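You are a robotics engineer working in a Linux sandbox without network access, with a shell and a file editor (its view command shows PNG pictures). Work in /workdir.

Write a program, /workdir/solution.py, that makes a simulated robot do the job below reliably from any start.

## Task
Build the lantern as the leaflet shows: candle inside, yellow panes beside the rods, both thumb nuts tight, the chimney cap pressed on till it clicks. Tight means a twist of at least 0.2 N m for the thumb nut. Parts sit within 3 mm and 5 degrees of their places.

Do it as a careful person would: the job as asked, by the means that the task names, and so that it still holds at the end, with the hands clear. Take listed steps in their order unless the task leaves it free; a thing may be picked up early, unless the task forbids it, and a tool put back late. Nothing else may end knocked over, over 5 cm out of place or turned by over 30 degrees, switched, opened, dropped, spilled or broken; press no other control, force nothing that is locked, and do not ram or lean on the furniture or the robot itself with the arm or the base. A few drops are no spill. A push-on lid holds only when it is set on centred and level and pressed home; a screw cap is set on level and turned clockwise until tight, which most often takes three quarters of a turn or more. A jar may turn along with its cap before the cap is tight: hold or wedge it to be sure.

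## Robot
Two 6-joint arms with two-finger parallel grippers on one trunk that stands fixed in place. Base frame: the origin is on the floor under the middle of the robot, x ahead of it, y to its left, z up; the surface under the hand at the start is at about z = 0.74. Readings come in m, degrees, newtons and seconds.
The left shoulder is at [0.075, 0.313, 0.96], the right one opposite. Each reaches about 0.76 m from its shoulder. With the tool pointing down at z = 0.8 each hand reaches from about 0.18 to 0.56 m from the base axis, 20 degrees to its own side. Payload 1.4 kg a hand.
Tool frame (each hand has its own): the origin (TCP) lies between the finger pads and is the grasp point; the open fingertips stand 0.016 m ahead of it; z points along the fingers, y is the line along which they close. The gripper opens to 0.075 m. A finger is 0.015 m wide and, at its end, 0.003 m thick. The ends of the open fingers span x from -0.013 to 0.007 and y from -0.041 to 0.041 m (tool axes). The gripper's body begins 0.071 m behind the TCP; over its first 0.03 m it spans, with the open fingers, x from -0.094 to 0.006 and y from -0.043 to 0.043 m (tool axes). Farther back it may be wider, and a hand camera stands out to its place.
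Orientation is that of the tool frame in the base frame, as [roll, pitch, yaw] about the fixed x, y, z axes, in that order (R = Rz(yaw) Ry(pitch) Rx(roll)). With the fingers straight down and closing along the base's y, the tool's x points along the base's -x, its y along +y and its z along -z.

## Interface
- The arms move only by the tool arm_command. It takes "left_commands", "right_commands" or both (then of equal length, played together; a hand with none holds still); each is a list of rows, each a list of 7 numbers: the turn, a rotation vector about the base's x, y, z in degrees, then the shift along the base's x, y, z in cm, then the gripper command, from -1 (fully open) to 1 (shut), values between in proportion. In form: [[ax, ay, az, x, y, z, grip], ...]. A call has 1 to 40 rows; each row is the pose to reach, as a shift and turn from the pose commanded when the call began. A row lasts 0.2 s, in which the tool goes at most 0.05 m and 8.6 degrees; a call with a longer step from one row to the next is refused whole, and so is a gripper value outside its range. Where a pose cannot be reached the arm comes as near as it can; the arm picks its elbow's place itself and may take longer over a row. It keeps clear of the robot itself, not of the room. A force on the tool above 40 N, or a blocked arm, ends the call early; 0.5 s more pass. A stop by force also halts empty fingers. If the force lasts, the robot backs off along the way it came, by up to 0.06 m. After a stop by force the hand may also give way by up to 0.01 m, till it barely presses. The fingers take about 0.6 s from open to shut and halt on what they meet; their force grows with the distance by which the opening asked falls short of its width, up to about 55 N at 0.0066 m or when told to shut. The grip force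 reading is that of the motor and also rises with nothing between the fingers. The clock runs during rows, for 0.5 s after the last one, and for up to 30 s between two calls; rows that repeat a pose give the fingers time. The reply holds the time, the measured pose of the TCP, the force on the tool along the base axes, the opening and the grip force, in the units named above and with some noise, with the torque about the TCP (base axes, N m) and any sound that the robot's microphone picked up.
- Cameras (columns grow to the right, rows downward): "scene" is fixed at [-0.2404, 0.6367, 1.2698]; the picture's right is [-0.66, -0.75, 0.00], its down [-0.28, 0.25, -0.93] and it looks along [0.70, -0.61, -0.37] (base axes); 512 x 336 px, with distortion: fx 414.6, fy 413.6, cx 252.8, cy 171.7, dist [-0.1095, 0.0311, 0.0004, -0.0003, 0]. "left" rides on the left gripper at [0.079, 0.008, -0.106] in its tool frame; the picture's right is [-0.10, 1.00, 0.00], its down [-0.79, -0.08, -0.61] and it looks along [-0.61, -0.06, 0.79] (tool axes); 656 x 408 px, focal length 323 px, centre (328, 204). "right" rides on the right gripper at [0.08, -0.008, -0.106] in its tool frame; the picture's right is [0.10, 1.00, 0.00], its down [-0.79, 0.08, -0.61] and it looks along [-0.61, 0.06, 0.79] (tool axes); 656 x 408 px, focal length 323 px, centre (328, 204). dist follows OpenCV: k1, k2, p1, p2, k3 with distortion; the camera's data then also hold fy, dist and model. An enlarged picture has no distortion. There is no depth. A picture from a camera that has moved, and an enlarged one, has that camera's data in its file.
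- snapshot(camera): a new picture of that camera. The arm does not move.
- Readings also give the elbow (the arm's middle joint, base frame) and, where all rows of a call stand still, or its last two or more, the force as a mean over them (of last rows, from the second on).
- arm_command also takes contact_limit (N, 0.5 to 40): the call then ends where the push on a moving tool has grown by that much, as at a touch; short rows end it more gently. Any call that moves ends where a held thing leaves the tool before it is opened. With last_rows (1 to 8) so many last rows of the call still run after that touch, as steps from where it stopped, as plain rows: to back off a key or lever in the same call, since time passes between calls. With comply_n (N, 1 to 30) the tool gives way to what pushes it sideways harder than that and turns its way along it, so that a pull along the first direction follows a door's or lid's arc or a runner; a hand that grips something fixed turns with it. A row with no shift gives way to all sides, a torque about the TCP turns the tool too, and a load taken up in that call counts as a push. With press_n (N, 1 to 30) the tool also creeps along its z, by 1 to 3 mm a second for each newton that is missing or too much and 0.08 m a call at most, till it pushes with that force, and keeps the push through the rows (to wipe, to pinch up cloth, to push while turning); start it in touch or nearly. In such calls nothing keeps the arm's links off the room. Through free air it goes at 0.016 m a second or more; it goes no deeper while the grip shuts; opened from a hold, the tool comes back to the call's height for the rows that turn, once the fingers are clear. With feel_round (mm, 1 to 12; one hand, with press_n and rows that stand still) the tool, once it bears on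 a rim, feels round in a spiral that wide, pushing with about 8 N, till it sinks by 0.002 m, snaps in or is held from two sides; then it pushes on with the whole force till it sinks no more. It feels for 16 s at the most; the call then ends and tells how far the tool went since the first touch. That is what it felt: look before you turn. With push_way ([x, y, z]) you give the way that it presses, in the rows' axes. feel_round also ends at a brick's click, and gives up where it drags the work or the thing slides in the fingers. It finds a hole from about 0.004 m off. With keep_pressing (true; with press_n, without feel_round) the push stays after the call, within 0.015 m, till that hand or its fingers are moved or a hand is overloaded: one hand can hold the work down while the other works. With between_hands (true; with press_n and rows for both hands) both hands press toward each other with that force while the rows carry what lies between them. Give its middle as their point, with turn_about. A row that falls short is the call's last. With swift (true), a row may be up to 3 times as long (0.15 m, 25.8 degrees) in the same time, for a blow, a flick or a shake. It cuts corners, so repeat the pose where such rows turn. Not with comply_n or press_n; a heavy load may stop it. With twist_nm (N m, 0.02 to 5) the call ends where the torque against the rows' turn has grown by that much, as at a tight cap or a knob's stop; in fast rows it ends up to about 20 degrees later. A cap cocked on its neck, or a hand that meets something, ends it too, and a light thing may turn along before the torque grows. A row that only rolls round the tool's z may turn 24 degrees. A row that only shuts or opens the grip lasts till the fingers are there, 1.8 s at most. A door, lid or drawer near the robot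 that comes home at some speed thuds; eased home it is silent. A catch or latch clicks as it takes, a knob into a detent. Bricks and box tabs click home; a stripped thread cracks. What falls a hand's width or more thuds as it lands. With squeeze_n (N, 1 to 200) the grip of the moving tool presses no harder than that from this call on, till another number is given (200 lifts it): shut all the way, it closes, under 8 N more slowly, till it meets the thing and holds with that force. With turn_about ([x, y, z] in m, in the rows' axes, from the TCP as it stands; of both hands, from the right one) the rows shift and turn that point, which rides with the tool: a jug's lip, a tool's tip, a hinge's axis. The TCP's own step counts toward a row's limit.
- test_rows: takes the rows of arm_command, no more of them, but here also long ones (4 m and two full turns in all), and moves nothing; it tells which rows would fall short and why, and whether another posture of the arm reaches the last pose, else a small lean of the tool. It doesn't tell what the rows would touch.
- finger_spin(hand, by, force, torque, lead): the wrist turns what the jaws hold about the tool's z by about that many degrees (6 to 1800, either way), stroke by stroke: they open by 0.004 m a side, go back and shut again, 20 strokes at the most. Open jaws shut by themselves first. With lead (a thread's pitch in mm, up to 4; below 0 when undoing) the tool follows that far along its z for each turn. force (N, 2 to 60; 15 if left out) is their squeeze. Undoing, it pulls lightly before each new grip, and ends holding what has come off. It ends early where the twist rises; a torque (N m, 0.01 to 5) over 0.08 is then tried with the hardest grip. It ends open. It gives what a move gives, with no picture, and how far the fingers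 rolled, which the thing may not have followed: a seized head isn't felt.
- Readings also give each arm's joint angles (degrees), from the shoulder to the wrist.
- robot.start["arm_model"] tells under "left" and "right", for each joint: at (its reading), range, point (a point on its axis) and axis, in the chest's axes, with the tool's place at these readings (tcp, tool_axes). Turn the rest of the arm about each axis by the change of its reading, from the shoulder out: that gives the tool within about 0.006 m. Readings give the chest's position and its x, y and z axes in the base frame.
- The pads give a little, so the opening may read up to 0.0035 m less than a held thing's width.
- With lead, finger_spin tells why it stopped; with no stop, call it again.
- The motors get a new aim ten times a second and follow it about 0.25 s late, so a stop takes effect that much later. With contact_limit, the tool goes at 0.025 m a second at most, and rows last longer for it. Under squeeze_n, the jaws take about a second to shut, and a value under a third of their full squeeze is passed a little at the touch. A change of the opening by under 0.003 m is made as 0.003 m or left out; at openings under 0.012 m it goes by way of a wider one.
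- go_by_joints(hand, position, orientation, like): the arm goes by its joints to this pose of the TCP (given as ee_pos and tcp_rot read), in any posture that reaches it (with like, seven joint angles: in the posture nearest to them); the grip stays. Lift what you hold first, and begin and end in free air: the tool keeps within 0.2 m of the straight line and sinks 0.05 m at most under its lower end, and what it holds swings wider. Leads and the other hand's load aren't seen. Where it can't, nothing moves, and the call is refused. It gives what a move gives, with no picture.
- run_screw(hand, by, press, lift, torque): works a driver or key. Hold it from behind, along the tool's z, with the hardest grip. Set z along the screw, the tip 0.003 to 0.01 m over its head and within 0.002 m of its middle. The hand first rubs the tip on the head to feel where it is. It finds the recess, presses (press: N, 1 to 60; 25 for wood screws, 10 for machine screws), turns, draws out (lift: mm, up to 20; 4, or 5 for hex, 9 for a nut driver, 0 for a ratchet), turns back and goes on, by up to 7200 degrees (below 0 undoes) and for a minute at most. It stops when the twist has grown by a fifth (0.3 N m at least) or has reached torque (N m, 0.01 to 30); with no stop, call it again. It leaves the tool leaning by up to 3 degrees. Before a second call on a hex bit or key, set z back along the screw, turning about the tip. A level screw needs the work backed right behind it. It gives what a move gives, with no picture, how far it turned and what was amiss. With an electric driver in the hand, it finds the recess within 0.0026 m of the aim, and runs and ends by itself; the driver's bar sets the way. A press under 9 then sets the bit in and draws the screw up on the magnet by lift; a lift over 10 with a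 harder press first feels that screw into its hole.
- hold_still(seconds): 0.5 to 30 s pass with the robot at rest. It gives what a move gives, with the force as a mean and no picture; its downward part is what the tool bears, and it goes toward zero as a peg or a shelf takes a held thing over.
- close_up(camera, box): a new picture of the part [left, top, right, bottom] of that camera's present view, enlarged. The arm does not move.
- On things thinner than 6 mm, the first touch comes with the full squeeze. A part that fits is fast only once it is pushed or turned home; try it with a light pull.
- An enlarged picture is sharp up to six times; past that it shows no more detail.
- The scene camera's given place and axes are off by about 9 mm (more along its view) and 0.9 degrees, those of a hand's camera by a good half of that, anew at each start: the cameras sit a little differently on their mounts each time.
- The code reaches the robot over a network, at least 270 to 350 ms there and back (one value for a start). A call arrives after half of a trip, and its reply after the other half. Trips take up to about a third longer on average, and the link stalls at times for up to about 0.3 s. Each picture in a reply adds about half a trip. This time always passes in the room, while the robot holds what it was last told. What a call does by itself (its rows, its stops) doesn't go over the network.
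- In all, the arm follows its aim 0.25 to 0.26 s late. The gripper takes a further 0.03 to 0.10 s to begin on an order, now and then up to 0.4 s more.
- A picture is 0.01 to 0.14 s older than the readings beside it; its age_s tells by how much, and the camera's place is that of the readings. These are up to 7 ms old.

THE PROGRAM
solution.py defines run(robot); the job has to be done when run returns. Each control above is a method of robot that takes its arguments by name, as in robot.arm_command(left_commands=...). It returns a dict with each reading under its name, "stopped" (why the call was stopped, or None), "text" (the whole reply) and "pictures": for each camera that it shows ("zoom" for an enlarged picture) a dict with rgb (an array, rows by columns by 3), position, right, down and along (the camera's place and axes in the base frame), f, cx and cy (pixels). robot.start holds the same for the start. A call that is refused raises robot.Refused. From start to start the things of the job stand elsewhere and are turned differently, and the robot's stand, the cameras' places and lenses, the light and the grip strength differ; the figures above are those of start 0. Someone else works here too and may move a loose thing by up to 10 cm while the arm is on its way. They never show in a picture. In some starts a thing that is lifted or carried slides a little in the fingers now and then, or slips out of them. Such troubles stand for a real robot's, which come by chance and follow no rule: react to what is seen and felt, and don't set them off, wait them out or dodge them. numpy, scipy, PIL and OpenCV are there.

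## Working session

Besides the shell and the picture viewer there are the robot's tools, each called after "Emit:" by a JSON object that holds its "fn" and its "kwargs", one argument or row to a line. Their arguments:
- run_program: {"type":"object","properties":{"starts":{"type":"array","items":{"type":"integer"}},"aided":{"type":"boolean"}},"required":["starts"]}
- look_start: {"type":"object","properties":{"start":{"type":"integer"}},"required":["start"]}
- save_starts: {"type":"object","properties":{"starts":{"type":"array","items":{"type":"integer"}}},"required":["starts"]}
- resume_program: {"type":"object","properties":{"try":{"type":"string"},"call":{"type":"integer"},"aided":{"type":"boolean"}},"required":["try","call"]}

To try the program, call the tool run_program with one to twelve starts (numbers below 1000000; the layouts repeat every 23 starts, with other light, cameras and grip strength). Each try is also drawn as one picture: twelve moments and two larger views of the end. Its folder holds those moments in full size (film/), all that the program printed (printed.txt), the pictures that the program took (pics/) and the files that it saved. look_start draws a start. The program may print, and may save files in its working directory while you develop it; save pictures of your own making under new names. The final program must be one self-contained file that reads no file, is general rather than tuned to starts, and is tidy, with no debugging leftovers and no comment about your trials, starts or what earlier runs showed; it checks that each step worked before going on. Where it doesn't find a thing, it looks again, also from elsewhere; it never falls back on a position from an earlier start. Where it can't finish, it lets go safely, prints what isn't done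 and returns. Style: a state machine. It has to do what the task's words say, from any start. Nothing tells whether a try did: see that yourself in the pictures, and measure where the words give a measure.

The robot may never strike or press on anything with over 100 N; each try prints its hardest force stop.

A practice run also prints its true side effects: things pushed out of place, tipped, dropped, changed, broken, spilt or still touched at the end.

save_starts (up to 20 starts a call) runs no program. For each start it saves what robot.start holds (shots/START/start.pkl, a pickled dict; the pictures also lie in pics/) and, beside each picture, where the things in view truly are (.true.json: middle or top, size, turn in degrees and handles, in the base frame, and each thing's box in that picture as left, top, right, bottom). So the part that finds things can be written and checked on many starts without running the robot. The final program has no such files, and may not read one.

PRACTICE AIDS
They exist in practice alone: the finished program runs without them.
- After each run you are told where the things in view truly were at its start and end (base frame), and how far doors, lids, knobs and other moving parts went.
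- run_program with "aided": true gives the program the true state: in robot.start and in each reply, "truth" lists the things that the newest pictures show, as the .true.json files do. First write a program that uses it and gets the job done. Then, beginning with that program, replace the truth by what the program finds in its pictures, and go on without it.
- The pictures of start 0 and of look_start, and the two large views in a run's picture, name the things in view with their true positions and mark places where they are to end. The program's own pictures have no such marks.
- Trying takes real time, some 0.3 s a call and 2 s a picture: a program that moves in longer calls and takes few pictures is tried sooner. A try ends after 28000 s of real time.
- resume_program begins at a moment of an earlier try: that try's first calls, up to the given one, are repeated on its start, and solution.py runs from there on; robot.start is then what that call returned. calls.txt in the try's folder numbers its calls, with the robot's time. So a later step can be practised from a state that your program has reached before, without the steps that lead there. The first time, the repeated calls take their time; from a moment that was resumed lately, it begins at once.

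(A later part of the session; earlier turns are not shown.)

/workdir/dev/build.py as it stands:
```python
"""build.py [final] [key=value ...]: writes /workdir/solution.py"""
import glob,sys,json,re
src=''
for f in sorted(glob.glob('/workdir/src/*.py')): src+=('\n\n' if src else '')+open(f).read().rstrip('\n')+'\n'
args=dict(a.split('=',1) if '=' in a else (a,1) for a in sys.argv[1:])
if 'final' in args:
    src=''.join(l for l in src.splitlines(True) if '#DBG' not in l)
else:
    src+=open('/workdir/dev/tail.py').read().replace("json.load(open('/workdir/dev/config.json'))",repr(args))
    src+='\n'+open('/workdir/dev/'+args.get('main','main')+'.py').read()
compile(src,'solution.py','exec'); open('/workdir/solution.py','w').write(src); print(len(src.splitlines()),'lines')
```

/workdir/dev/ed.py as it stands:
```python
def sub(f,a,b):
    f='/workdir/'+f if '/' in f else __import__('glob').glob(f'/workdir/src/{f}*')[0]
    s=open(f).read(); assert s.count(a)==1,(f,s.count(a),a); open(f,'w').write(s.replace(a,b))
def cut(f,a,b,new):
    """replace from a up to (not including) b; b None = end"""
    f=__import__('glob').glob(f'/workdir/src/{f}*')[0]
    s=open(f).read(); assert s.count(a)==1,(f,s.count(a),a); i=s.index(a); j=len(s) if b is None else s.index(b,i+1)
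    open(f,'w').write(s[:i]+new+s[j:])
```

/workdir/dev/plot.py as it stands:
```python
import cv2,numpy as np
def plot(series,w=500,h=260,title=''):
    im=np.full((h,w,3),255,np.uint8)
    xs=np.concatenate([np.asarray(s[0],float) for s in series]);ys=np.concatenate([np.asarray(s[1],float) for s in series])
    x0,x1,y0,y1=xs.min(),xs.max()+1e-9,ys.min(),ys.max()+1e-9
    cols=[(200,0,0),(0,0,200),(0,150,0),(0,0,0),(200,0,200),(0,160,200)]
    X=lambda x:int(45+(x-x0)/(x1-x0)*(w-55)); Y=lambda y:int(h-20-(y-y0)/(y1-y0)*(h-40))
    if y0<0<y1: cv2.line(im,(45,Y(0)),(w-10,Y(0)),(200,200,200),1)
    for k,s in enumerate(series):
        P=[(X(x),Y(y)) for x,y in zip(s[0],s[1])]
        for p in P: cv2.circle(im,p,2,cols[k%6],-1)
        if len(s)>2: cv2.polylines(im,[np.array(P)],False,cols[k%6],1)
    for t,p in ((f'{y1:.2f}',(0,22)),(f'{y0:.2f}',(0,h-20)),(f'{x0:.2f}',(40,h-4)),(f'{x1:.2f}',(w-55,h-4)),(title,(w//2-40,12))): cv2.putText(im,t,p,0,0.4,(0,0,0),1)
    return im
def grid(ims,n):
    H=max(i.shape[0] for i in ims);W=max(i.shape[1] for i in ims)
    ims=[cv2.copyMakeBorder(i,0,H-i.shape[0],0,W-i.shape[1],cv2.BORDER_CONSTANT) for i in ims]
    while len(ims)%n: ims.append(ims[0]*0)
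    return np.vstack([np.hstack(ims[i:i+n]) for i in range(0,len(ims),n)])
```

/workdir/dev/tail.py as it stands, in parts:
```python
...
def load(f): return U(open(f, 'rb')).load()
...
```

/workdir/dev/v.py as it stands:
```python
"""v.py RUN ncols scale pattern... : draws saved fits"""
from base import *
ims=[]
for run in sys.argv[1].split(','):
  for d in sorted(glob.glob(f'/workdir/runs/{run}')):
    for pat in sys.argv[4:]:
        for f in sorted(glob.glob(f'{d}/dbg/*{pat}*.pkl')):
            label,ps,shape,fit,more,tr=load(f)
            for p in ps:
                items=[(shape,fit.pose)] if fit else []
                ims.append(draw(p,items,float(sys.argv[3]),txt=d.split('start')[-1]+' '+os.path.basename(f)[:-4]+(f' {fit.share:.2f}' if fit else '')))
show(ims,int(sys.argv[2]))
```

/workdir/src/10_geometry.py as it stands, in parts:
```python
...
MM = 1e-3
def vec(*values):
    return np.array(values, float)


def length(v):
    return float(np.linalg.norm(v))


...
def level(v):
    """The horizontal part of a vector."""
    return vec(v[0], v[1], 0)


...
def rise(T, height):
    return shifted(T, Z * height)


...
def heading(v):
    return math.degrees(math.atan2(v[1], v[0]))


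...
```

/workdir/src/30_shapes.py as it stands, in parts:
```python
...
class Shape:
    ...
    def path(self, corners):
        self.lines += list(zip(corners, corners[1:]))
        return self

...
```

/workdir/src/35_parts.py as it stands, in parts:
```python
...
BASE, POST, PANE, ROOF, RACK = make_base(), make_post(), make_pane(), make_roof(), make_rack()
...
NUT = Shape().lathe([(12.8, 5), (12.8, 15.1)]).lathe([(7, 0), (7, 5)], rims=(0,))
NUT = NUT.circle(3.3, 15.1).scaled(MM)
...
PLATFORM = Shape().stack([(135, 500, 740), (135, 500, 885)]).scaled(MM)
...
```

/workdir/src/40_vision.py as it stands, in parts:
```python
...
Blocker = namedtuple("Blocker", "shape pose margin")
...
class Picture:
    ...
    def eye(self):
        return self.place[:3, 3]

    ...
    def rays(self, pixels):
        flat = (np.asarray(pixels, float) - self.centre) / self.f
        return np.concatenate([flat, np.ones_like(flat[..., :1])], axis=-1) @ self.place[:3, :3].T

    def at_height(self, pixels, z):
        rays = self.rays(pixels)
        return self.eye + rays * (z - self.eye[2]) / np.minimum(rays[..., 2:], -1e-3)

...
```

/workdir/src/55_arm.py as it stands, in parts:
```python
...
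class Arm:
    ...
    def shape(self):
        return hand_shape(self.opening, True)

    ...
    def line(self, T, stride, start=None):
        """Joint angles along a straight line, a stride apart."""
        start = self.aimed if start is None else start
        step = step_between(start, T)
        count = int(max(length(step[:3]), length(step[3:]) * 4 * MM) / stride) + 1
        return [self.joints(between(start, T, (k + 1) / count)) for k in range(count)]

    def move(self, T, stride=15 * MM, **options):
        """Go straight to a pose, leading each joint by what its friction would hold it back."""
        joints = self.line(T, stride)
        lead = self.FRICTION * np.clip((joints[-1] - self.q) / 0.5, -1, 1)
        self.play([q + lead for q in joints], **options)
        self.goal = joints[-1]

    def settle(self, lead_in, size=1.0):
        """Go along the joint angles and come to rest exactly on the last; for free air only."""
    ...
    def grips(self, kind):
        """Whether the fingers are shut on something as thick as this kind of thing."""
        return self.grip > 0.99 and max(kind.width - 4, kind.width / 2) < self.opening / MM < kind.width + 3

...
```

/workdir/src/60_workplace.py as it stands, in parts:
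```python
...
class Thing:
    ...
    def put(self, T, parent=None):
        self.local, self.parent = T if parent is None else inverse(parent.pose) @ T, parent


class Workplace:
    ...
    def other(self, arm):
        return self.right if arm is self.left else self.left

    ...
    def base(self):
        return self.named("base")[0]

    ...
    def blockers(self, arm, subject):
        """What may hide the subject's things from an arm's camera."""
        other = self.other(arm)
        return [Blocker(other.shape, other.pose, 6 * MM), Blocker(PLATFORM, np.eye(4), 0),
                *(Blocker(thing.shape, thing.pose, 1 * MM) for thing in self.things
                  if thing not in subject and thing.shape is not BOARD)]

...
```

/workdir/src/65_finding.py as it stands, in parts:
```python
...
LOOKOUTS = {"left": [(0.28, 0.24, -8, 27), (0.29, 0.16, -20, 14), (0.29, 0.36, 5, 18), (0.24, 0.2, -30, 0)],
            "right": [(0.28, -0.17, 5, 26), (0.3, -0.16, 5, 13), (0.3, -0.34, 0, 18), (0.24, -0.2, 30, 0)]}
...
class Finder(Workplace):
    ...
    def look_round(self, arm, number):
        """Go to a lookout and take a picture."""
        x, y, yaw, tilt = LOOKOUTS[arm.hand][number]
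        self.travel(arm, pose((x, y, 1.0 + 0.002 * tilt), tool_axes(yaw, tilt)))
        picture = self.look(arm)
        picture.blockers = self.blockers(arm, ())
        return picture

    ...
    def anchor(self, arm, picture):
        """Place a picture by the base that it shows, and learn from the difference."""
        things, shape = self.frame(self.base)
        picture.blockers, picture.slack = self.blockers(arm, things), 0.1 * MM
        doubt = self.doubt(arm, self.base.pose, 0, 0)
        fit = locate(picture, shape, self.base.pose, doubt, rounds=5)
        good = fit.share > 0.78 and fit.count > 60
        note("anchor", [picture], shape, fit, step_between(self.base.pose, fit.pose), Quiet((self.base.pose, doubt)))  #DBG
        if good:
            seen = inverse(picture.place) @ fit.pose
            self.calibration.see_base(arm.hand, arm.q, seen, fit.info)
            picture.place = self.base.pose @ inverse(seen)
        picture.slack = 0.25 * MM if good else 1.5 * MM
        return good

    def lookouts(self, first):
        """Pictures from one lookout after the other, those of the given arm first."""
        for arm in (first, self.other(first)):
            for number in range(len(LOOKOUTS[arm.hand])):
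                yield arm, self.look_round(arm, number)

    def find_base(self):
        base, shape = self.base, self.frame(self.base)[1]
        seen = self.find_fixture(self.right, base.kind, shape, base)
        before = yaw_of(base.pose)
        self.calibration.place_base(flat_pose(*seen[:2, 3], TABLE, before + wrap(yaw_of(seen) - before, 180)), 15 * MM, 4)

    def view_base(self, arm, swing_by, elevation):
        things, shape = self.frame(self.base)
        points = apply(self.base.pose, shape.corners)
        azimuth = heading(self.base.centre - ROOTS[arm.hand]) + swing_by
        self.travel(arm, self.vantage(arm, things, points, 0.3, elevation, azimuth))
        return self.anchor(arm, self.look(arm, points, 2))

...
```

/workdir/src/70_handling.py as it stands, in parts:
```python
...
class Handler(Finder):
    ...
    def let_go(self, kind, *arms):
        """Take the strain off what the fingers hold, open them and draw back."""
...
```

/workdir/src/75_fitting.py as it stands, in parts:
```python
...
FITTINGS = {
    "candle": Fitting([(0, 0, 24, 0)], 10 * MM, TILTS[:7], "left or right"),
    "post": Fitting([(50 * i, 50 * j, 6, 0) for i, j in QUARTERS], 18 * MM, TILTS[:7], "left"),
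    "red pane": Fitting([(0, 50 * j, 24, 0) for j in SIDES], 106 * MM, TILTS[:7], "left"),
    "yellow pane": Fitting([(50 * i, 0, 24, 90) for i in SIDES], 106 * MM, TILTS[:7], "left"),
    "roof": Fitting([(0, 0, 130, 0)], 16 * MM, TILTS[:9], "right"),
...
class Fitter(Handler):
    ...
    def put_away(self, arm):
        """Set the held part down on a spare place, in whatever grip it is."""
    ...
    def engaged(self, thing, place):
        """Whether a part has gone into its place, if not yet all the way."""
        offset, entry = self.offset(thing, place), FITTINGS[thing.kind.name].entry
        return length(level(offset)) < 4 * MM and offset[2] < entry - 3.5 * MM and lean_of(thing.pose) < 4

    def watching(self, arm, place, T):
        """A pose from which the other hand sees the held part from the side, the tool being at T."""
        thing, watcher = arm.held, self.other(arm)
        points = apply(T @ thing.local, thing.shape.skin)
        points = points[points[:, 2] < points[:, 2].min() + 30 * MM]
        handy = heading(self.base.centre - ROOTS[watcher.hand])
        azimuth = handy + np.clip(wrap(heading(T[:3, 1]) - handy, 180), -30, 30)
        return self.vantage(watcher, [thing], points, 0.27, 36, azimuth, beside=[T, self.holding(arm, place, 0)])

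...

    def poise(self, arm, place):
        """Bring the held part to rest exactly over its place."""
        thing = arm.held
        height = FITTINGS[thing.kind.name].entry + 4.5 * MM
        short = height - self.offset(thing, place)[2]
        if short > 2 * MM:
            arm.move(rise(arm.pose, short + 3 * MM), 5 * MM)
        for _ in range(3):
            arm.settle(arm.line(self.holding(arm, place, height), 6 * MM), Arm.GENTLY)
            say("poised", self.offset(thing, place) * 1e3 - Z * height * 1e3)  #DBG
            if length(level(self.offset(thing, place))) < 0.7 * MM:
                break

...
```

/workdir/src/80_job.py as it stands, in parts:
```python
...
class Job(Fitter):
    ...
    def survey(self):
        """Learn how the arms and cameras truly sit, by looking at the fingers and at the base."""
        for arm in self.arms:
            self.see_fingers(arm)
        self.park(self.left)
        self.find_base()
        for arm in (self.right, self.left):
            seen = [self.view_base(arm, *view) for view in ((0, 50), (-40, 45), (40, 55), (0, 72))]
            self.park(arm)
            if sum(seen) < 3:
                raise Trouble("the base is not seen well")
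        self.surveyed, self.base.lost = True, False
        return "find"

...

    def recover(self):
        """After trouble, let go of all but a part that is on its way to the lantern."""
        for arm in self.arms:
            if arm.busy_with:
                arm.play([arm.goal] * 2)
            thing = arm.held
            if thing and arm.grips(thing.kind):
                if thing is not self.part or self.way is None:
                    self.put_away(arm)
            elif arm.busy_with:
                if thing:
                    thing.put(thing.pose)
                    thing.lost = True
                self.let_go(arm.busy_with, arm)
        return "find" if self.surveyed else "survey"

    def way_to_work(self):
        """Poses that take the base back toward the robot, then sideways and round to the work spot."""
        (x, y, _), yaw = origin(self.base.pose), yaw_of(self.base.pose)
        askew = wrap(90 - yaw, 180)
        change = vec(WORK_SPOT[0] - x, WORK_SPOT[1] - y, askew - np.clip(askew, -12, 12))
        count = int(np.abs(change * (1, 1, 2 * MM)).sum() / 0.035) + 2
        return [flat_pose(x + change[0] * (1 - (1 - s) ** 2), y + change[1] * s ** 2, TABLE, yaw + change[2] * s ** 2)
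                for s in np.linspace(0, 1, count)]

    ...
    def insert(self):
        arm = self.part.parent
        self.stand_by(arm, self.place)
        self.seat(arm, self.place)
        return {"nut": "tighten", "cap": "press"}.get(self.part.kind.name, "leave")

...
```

View /workdir/tmp/a.png

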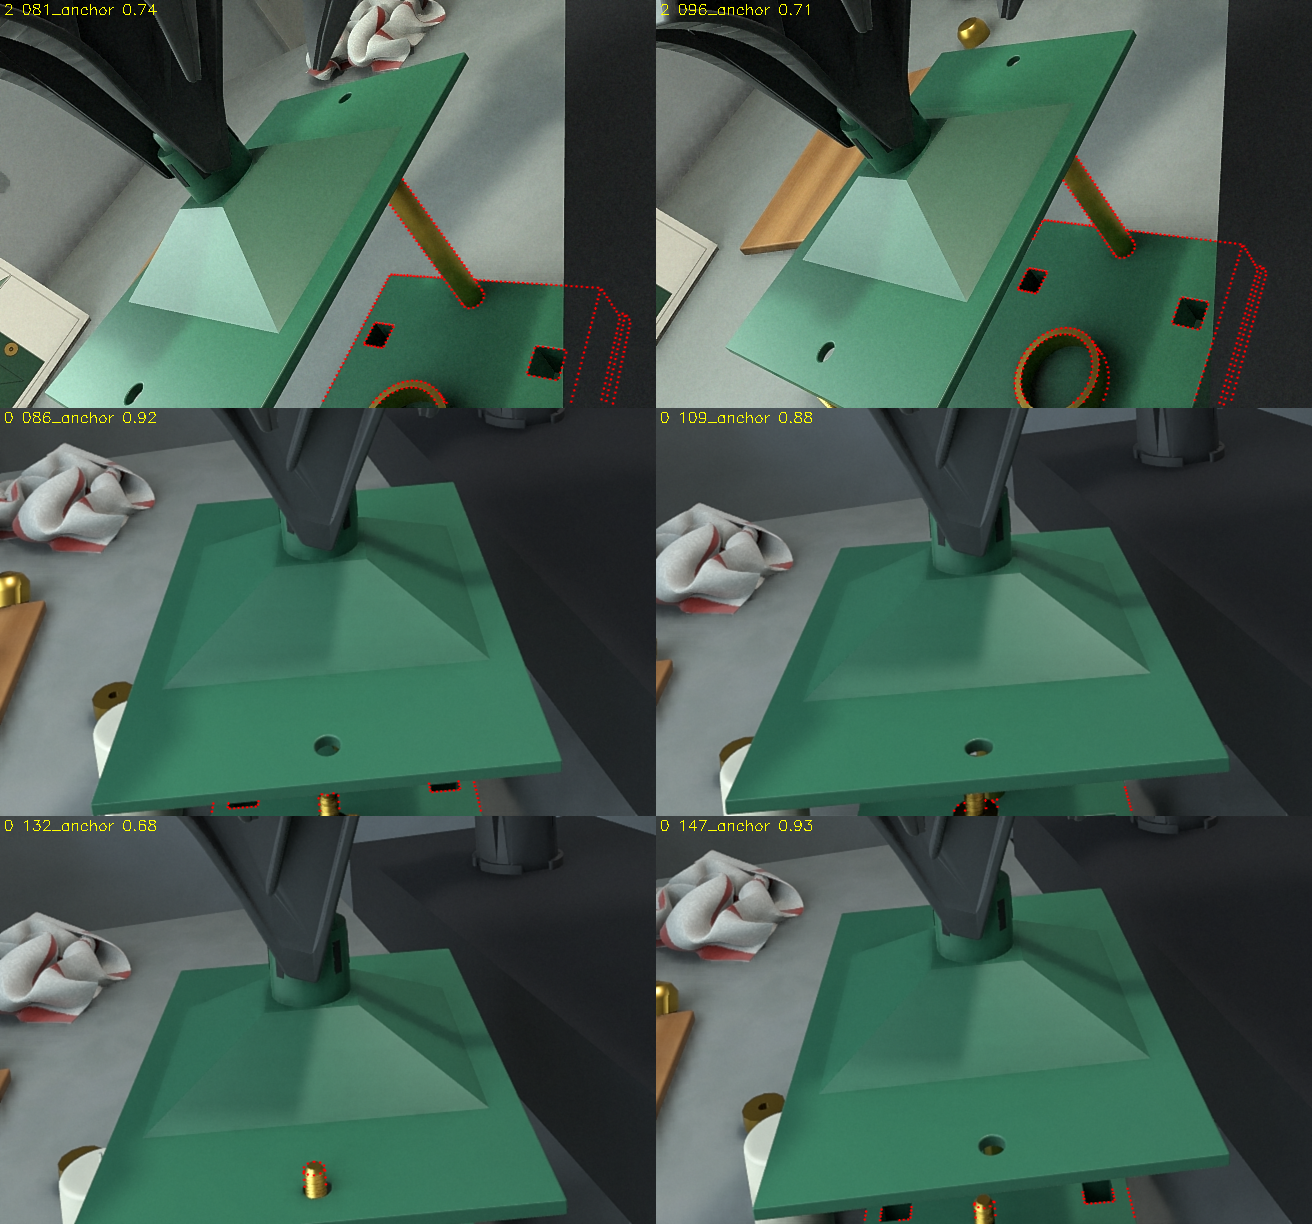

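```bash
cd /workdir && python3 - <<'E'
import sys; sys.path.insert(0,'/workdir/dev')
from base import *
def ray(p,u,v): return p.rays(vec(655-u,407-v))
for f,pts in (('025_start2/dbg/081_anchor',[(565,5),(563,200),(563,400)]),('025_start2/dbg/096_anchor',[(1228-656,5),(1218-656,240),(1210-656,400)]),
   ('025_start0/dbg/086_anchor',[(392,60),(600,400)]),('025_start0/dbg/132_anchor',[(385,85),(610,395)])):
    p=load(f'/workdir/runs/{f}.pkl')[1][0]
    print(f,p.eye.round(3),p.f,[(p.at_height(vec(655-u,407-v),z)[:2]*1e3).round() for z in (0.885,) for u,v in pts],[(p.at_height(vec(655-u,407-v),z)[:2]*1e3).round() for z in (0.95,) for u,v in pts], p.blockers[1].shape.extent)
E
grep -n "PLATFORM" src/*.py | cut -c1-160
```

```text
025_start2/dbg/081_anchor [0.09  0.142 1.01 ] 621.3 [array([ 154., -136.]), array([154., -11.]), array([153.,  49.])] [array([121.,   8.]), array([121.,  68.]), array([120.,  97.])] [0.135  0.5    0.0725]
025_start2/dbg/096_anchor [0.068 0.162 1.072] 715.8 [array([ 155., -124.]), array([154.,   4.]), array([154.,  54.])] [array([125., -24.]), array([124.,  59.]), array([124.,  91.])] [0.135  0.5    0.0725]
025_start0/dbg/086_anchor [0.329 0.258 1.071] 771.9 [array([ 210., -167.]), array([227.,  92.])] [array([252., -19.]), array([263., 150.])] [0.135  0.5    0.0725]
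025_start0/dbg/132_anchor [0.336 0.275 1.028] 807.5 [array([ 208., -170.]), array([232., 101.])] [array([266.,  32.]), array([279., 180.])] [0.135  0.5    0.0725]
src/35_parts.py:90:PLATFORM = Shape().stack([(135, 500, 740), (135, 500, 885)]).scaled(MM)
src/60_workplace.py:61:        return [Blocker(PLATFORM, np.eye(4), 10 * MM),
src/60_workplace.py:156:                cost += 12 * hidden(eye, points, blockers).mean() + 6 * PLATFORM.hides(eye, foreground, 0)[0]
src/60_workplace.py:166:        return [Blocker(other.shape, other.pose, 6 * MM), Blocker(PLATFORM, np.eye(4), 0),
```

```bash
cd /workdir && python3 - <<'E'
import sys; sys.path.insert(0,'/workdir/dev')
from base import *
for n in range(23):
    st=pickle.load(open(f'/workdir/shots/{n}/start.pkl','rb'))
    print(n,np.round(st['pictures']['scene']['position'],3),st['chest position'],st['left_ee_pos'],st['right_ee_pos'])
E
python3 dev/v.py '024_start2,024_start0' 3 0.7 _observe_post _observe_red | head; python3 - <<'E'
import cv2
im=cv2.imread('/workdir/tmp/a.png'); print(im.shape); cv2.imwrite('/workdir/tmp/a.png',im[:1150])
E
```

```text
0 [-0.24   0.637  1.27 ] [0.0001, 0.0, 0.9598] [0.2365, 0.4901, 0.9651] [0.3169, -0.1086, 0.9654]
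1 [ 0.202 -0.899  1.126] [-0.0001, -0.0001, 0.9599] [0.238, 0.4917, 0.9645] [0.3208, -0.0901, 0.9648]
2 [ 0.114 -0.84   1.19 ] [-0.0001, 0.0, 0.9601] [0.2599, 0.4632, 0.9908] [0.3051, -0.138, 1.0121]
3 [0.247 0.904 1.277] [-0.0, -0.0001, 0.96] [0.2479, 0.4861, 0.9999] [0.3091, -0.1192, 0.9655]
4 [0.128 0.195 1.814] [0.0001, 0.0, 0.9599] [0.2227, 0.5067, 0.9652] [0.292, -0.4158, 0.963]
5 [-0.031  0.892  1.1  ] [-0.0, -0.0, 0.96] [0.1972, 0.5238, 1.028] [0.3029, -0.3858, 0.9637]
6 [ 0.304 -0.922  1.164] [0.0001, -0.0001, 0.9602] [0.2621, 0.4654, 0.9646] [0.3042, -0.1356, 0.9867]
7 [-0.226 -0.967  1.126] [0.0001, -0.0001, 0.9601] [0.2419, 0.4881, 0.9644] [0.313, -0.1176, 0.9653]
8 [ 0.234 -0.884  1.188] [0.0001, -0.0, 0.9599] [0.2786, 0.4428, 0.9906] [0.2776, -0.1856, 1.0222]
9 [ 0.254 -0.849  1.281] [-0.0001, 0.0, 0.9602] [0.2712, 0.4486, 1.0154] [0.3026, -0.1421, 0.9656]
10 [ 0.173 -0.855  1.124] [0.0002, 0.0001, 0.9598] [0.2618, 0.4608, 1.0192] [0.3491, -0.1873, 0.9654]
11 [ 0.118 -0.053  1.825] [-0.0003, 0.0, 0.9599] [0.274, 0.4443, 1.0069] [0.2462, -0.4797, 1.0171]
12 [ 0.283 -0.824  1.299] [-0.0001, -0.0, 0.9601] [0.2567, 0.4698, 1.0056] [0.3126, -0.1175, 0.9652]
13 [-0.013 -0.783  1.202] [0.0001, -0.0001, 0.9599] [0.2705, 0.4502, 0.9643] [0.3139, -0.1192, 0.9652]
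14 [ 0.001 -0.817  1.095] [0.0001, 0.0, 0.9602] [0.2759, 0.442, 0.9642] [0.2996, -0.147, 0.9656]
15 [-0.111 -0.684  1.317] [-0.0, -0.0001, 0.9601] [0.271, 0.4556, 0.9648] [0.2537, -0.4758, 0.9643]
16 [-0.02  -0.704  1.303] [-0.0, -0.0, 0.9598] [0.2439, 0.4881, 0.9636] [0.2775, -0.4387, 0.9884]
17 [0.203 0.978 1.078] [-0.0003, -0.0, 0.9598] [0.201, 0.5211, 0.9662] [0.3024, -0.3916, 0.9625]
18 [ 0.07  -0.852  1.074] [0.0, 0.0002, 0.9599] [0.275, 0.4465, 0.9642] [0.3316, -0.2134, 0.9654]
19 [ 0.102 -0.989  1.137] [-0.0001, 0.0002, 0.9599] [0.2678, 0.4506, 0.9639] [0.3029, -0.1386, 0.9649]
20 [-0.032 -0.742  1.177] [0.0001, 0.0001, 0.96] [0.2417, 0.4858, 0.9946] [0.2777, -0.4386, 0.9636]
21 [-0.318 -1.011  1.128] [-0.0, 0.0002, 0.96] [0.2738, 0.4469, 1.0109] [0.332, -0.2084, 0.9658]
22 [-0.113  1.167  1.219] [0.0001, 0.0002, 0.9598] [0.2392, 0.4905, 0.9631] [0.2815, -0.4331, 0.9647]
(4862, 1377, 3)
```

View /workdir/shots/2/pics/000_scene.png

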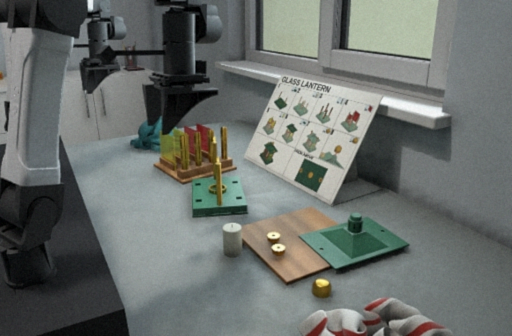

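```bash
cd /workdir && python3 - <<'E'
import sys; sys.path.insert(0,'/workdir/dev')
from ed import *
sub('35','[(135, 500, 740), (135, 500, 885)]','[(150, 500, 740), (150, 500, 885)]')
sub('60','Blocker(PLATFORM, np.eye(4), 0),\n                *(Blocker(thing.shape, thing.pose, 1','Blocker(PLATFORM, np.eye(4), 8 * MM),\n                *(Blocker(thing.shape, thing.pose, 1')
sub('75','''        handy = heading(''','''        if thing.shape is ROOF:
            points = np.vstack([points, points - Z * 0.1])
        handy = heading(''')
sub('65','fit.share > 0.78 and fit.count > 60','fit.share > 0.73 and fit.count > 60')
sub('65','''        """Pictures from one lookout after the other, those of the given arm first."""
        for arm in (first, self.other(first)):
            for number in range(len(LOOKOUTS[arm.hand])):
                yield arm, self.look_round(arm, number)
''','''        """Pictures from one lookout after the other, by the given arm first, if its hand is empty."""
        for arm in (first, self.other(first)):
            for number in range(0 if arm.held else len(LOOKOUTS[arm.hand])):
                yield arm, self.look_round(arm, number)
''')
sub('80','''            self.find_base()
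            self.base.lost = not all([self.view_base(arm, 0, 50) for arm in self.arms if not arm.held])
            return "find"
''','''            free = [arm for arm in self.arms if not arm.held]
            self.base.lost = not all([self.view_base(arm, 0, 40) for arm in free])
            if self.base.lost:
                self.find_base()
            return "find"
''')
cut('80','''    def recover(self):''','''    def way_to_work(self):''','''    def recover(self):
        """After trouble, let go of all but a part that is on its way to the lantern."""
        for arm in self.arms:
            thing = arm.held
            gripped = thing and arm.grips(thing.kind)
            if gripped and (thing is not self.part or self.way is None):
                self.put_away(arm)
            elif gripped and not (thing.shape is NUT and self.engaged(thing, self.place)):
                self.lift_clear(arm, self.place)
            elif arm.busy_with:
                if thing:
                    thing.put(thing.pose)
                    thing.lost = True
                self.let_go(arm.busy_with, arm)
        return "find" if self.surveyed else "survey"

''')
cut('75','''    def poise(self, arm, place):''','''        for _ in range(3):
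            arm.settle(arm.line(self.holding''','''    def lift_clear(self, arm, place):
        """If the held part touches its place, raise it off."""
        offset = self.offset(arm.held, place)
        short = FITTINGS[arm.held.kind.name].entry + 7.5 * MM - offset[2]
        if short > 5 * MM and length(level(offset)) < 20 * MM:
            arm.move(rise(arm.pose, short), 5 * MM)

    def poise(self, arm, place):
        """Bring the held part to rest exactly over its place."""
        thing = arm.held
        height = FITTINGS[thing.kind.name].entry + 4.5 * MM
        self.lift_clear(arm, place)
''')
E
python3 dev/build.py skip=candle,post,red_pane,yellow_pane setbacks=3
```

```text
2336 lines
```

Emit:
{"fn": "run_program", "kwargs": {
  "starts": [2,0],
  "aided": true
}}

```text
start 2: the program ran to its end; ended at 365 s after 185 calls; force stops 0; side effects: lamp roof is still touched; picture: runs/026_start2/film.png
truly, at the start (base frame, m): lantern base middle [0.494, 0.018, 0.813], turned -111.0 degrees; grooved post middle [0.603, 0.204, 0.812], turned -81.0 degrees; grooved post middle [0.557, 0.197, 0.812], turned -81.0 degrees; grooved post middle [0.512, 0.189, 0.812], turned -81.0 degrees; grooved post middle [0.466, 0.182, 0.812], turned -81.0 degrees; red glass pane middle [0.584, 0.308, 0.802], turned -81.0 degrees; red glass pane middle [0.539, 0.301, 0.802], turned -81.0 degrees; yellow glass pane middle [0.497, 0.294, 0.802], turned -81.0 degrees; yellow glass pane middle [0.451, 0.287, 0.802], turned -81.0 degrees; pillar candle middle [0.415, -0.225, 0.77], turned 141.0 degrees; lantern roof middle [0.646, -0.326, 0.781], turned 176.0 degrees; thumb nut middle [0.501, -0.243, 0.757], turned 38.0 degrees; thumb nut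 middle [0.485, -0.287, 0.757], turned 90.0 degrees; chimney cap middle [0.494, -0.414, 0.752], turned 11.0 degrees; teal t-shirt middle [0.503, 0.539, 0.772], its own corners (two of the hem, then the upper outer ends) [[0.424, 0.535, 0.741], [0.496, 0.543, 0.741], [0.552, 0.441, 0.741], [0.448, 0.616, 0.741]], the middle of its top edge [0.587, 0.517, 0.745], 20% lying open; square parts board middle [0.56, -0.26, 0.745], turned -90.0 degrees
truly, at the end (base frame, m): lantern base middle [0.276, -0.02, 0.813], turned -101.0 degrees; grooved post middle [0.603, 0.204, 0.812], turned -81.0 degrees; grooved post middle [0.557, 0.197, 0.812], turned -81.0 degrees; grooved post middle [0.512, 0.189, 0.812], turned -81.0 degrees; grooved post middle [0.466, 0.182, 0.812], turned -81.0 degrees; red glass pane middle [0.584, 0.308, 0.802], turned -81.0 degrees; red glass pane middle [0.539, 0.301, 0.802], turned -81.0 degrees; yellow glass pane middle [0.497, 0.294, 0.802], turned -81.0 degrees; yellow glass pane middle [0.451, 0.287, 0.802], turned -81.0 degrees; pillar candle middle [0.415, -0.225, 0.77], turned 141.0 degrees; lantern roof middle [0.275, -0.021, 0.923], turned -101.0 degrees; thumb nut middle [0.501, -0.243, 0.757], turned 38.0 degrees; thumb nut middle [0.485, -0.287, 0.757], turned 90.0 degrees; chimney cap middle [0.494, -0.414, 0.752], turned 11.0 degrees; square parts board middle [0.56, -0.26, 0.745], turned -90.0 degrees; pane stand middle [0.524, 0.258, 0.757], turned -81.0 degrees

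start 0: the program ran to its end; ended at 763 s after 270 calls; force stops 0; side effects: none; picture: runs/026_start0/film.png
truly, at the start (base frame, m): lantern base middle [0.486, 0.076, 0.813], turned -106.0 degrees; grooved post middle [0.591, 0.258, 0.812], turned -90.0 degrees; grooved post middle [0.545, 0.258, 0.812], turned -90.0 degrees; grooved post middle [0.499, 0.258, 0.812], turned -90.0 degrees; grooved post middle [0.453, 0.258, 0.812], turned -90.0 degrees; red glass pane middle [0.589, 0.364, 0.802], turned -90.0 degrees; red glass pane middle [0.543, 0.364, 0.802], turned -90.0 degrees; yellow glass pane middle [0.5, 0.364, 0.802], turned -90.0 degrees; yellow glass pane middle [0.454, 0.364, 0.802], turned -90.0 degrees; pillar candle middle [0.371, -0.104, 0.77], turned -67.0 degrees; lantern roof middle [0.603, -0.239, 0.781], turned -95.0 degrees; thumb nut middle [0.39, -0.193, 0.747], turned 150.0 degrees; thumb nut middle [0.491, -0.257, 0.757], turned 85.0 degrees; chimney cap middle [0.479, -0.353, 0.757], turned 7.0 degrees; teal t-shirt middle [0.503, 0.589, 0.772], its own corners (two of the hem, then the upper outer ends) [[0.424, 0.585, 0.741], [0.496, 0.593, 0.741], [0.552, 0.491, 0.741], [0.448, 0.666, 0.741]], the middle of its top edge [0.587, 0.567, 0.745], 20% lying open; square parts board middle [0.568, -0.236, 0.745], turned -95.0 degrees
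truly, at the end (base frame, m): lantern base middle [0.28, -0.021, 0.813], turned -99.0 degrees; grooved post middle [0.591, 0.258, 0.812], turned -90.0 degrees; grooved post middle [0.545, 0.258, 0.812], turned -90.0 degrees; grooved post middle [0.499, 0.258, 0.812], turned -90.0 degrees; grooved post middle [0.453, 0.258, 0.812], turned -90.0 degrees; red glass pane middle [0.589, 0.364, 0.802], turned -90.0 degrees; red glass pane middle [0.543, 0.364, 0.802], turned -90.0 degrees; yellow glass pane middle [0.5, 0.364, 0.802], turned -90.0 degrees; yellow glass pane middle [0.454, 0.364, 0.802], turned -90.0 degrees; pillar candle middle [0.371, -0.104, 0.77], turned -67.0 degrees; lantern roof middle [0.28, -0.022, 0.901], turned -100.0 degrees; thumb nut middle [0.293, 0.058, 0.882], turned 113.0 degrees; thumb nut middle [0.491, -0.257, 0.757], turned 85.0 degrees; chimney cap middle [0.479, -0.353, 0.757], turned 7.0 degrees; pane stand middle [0.522, 0.324, 0.757], turned -90.0 degrees; striped cloth middle [0.477, -0.515, 0.761], its own corners [[0.583, -0.501, 0.753], [0.55, -0.593, 0.741], [0.472, -0.566, 0.788], [0.414, -0.419, 0.741]], 25% lying open
```

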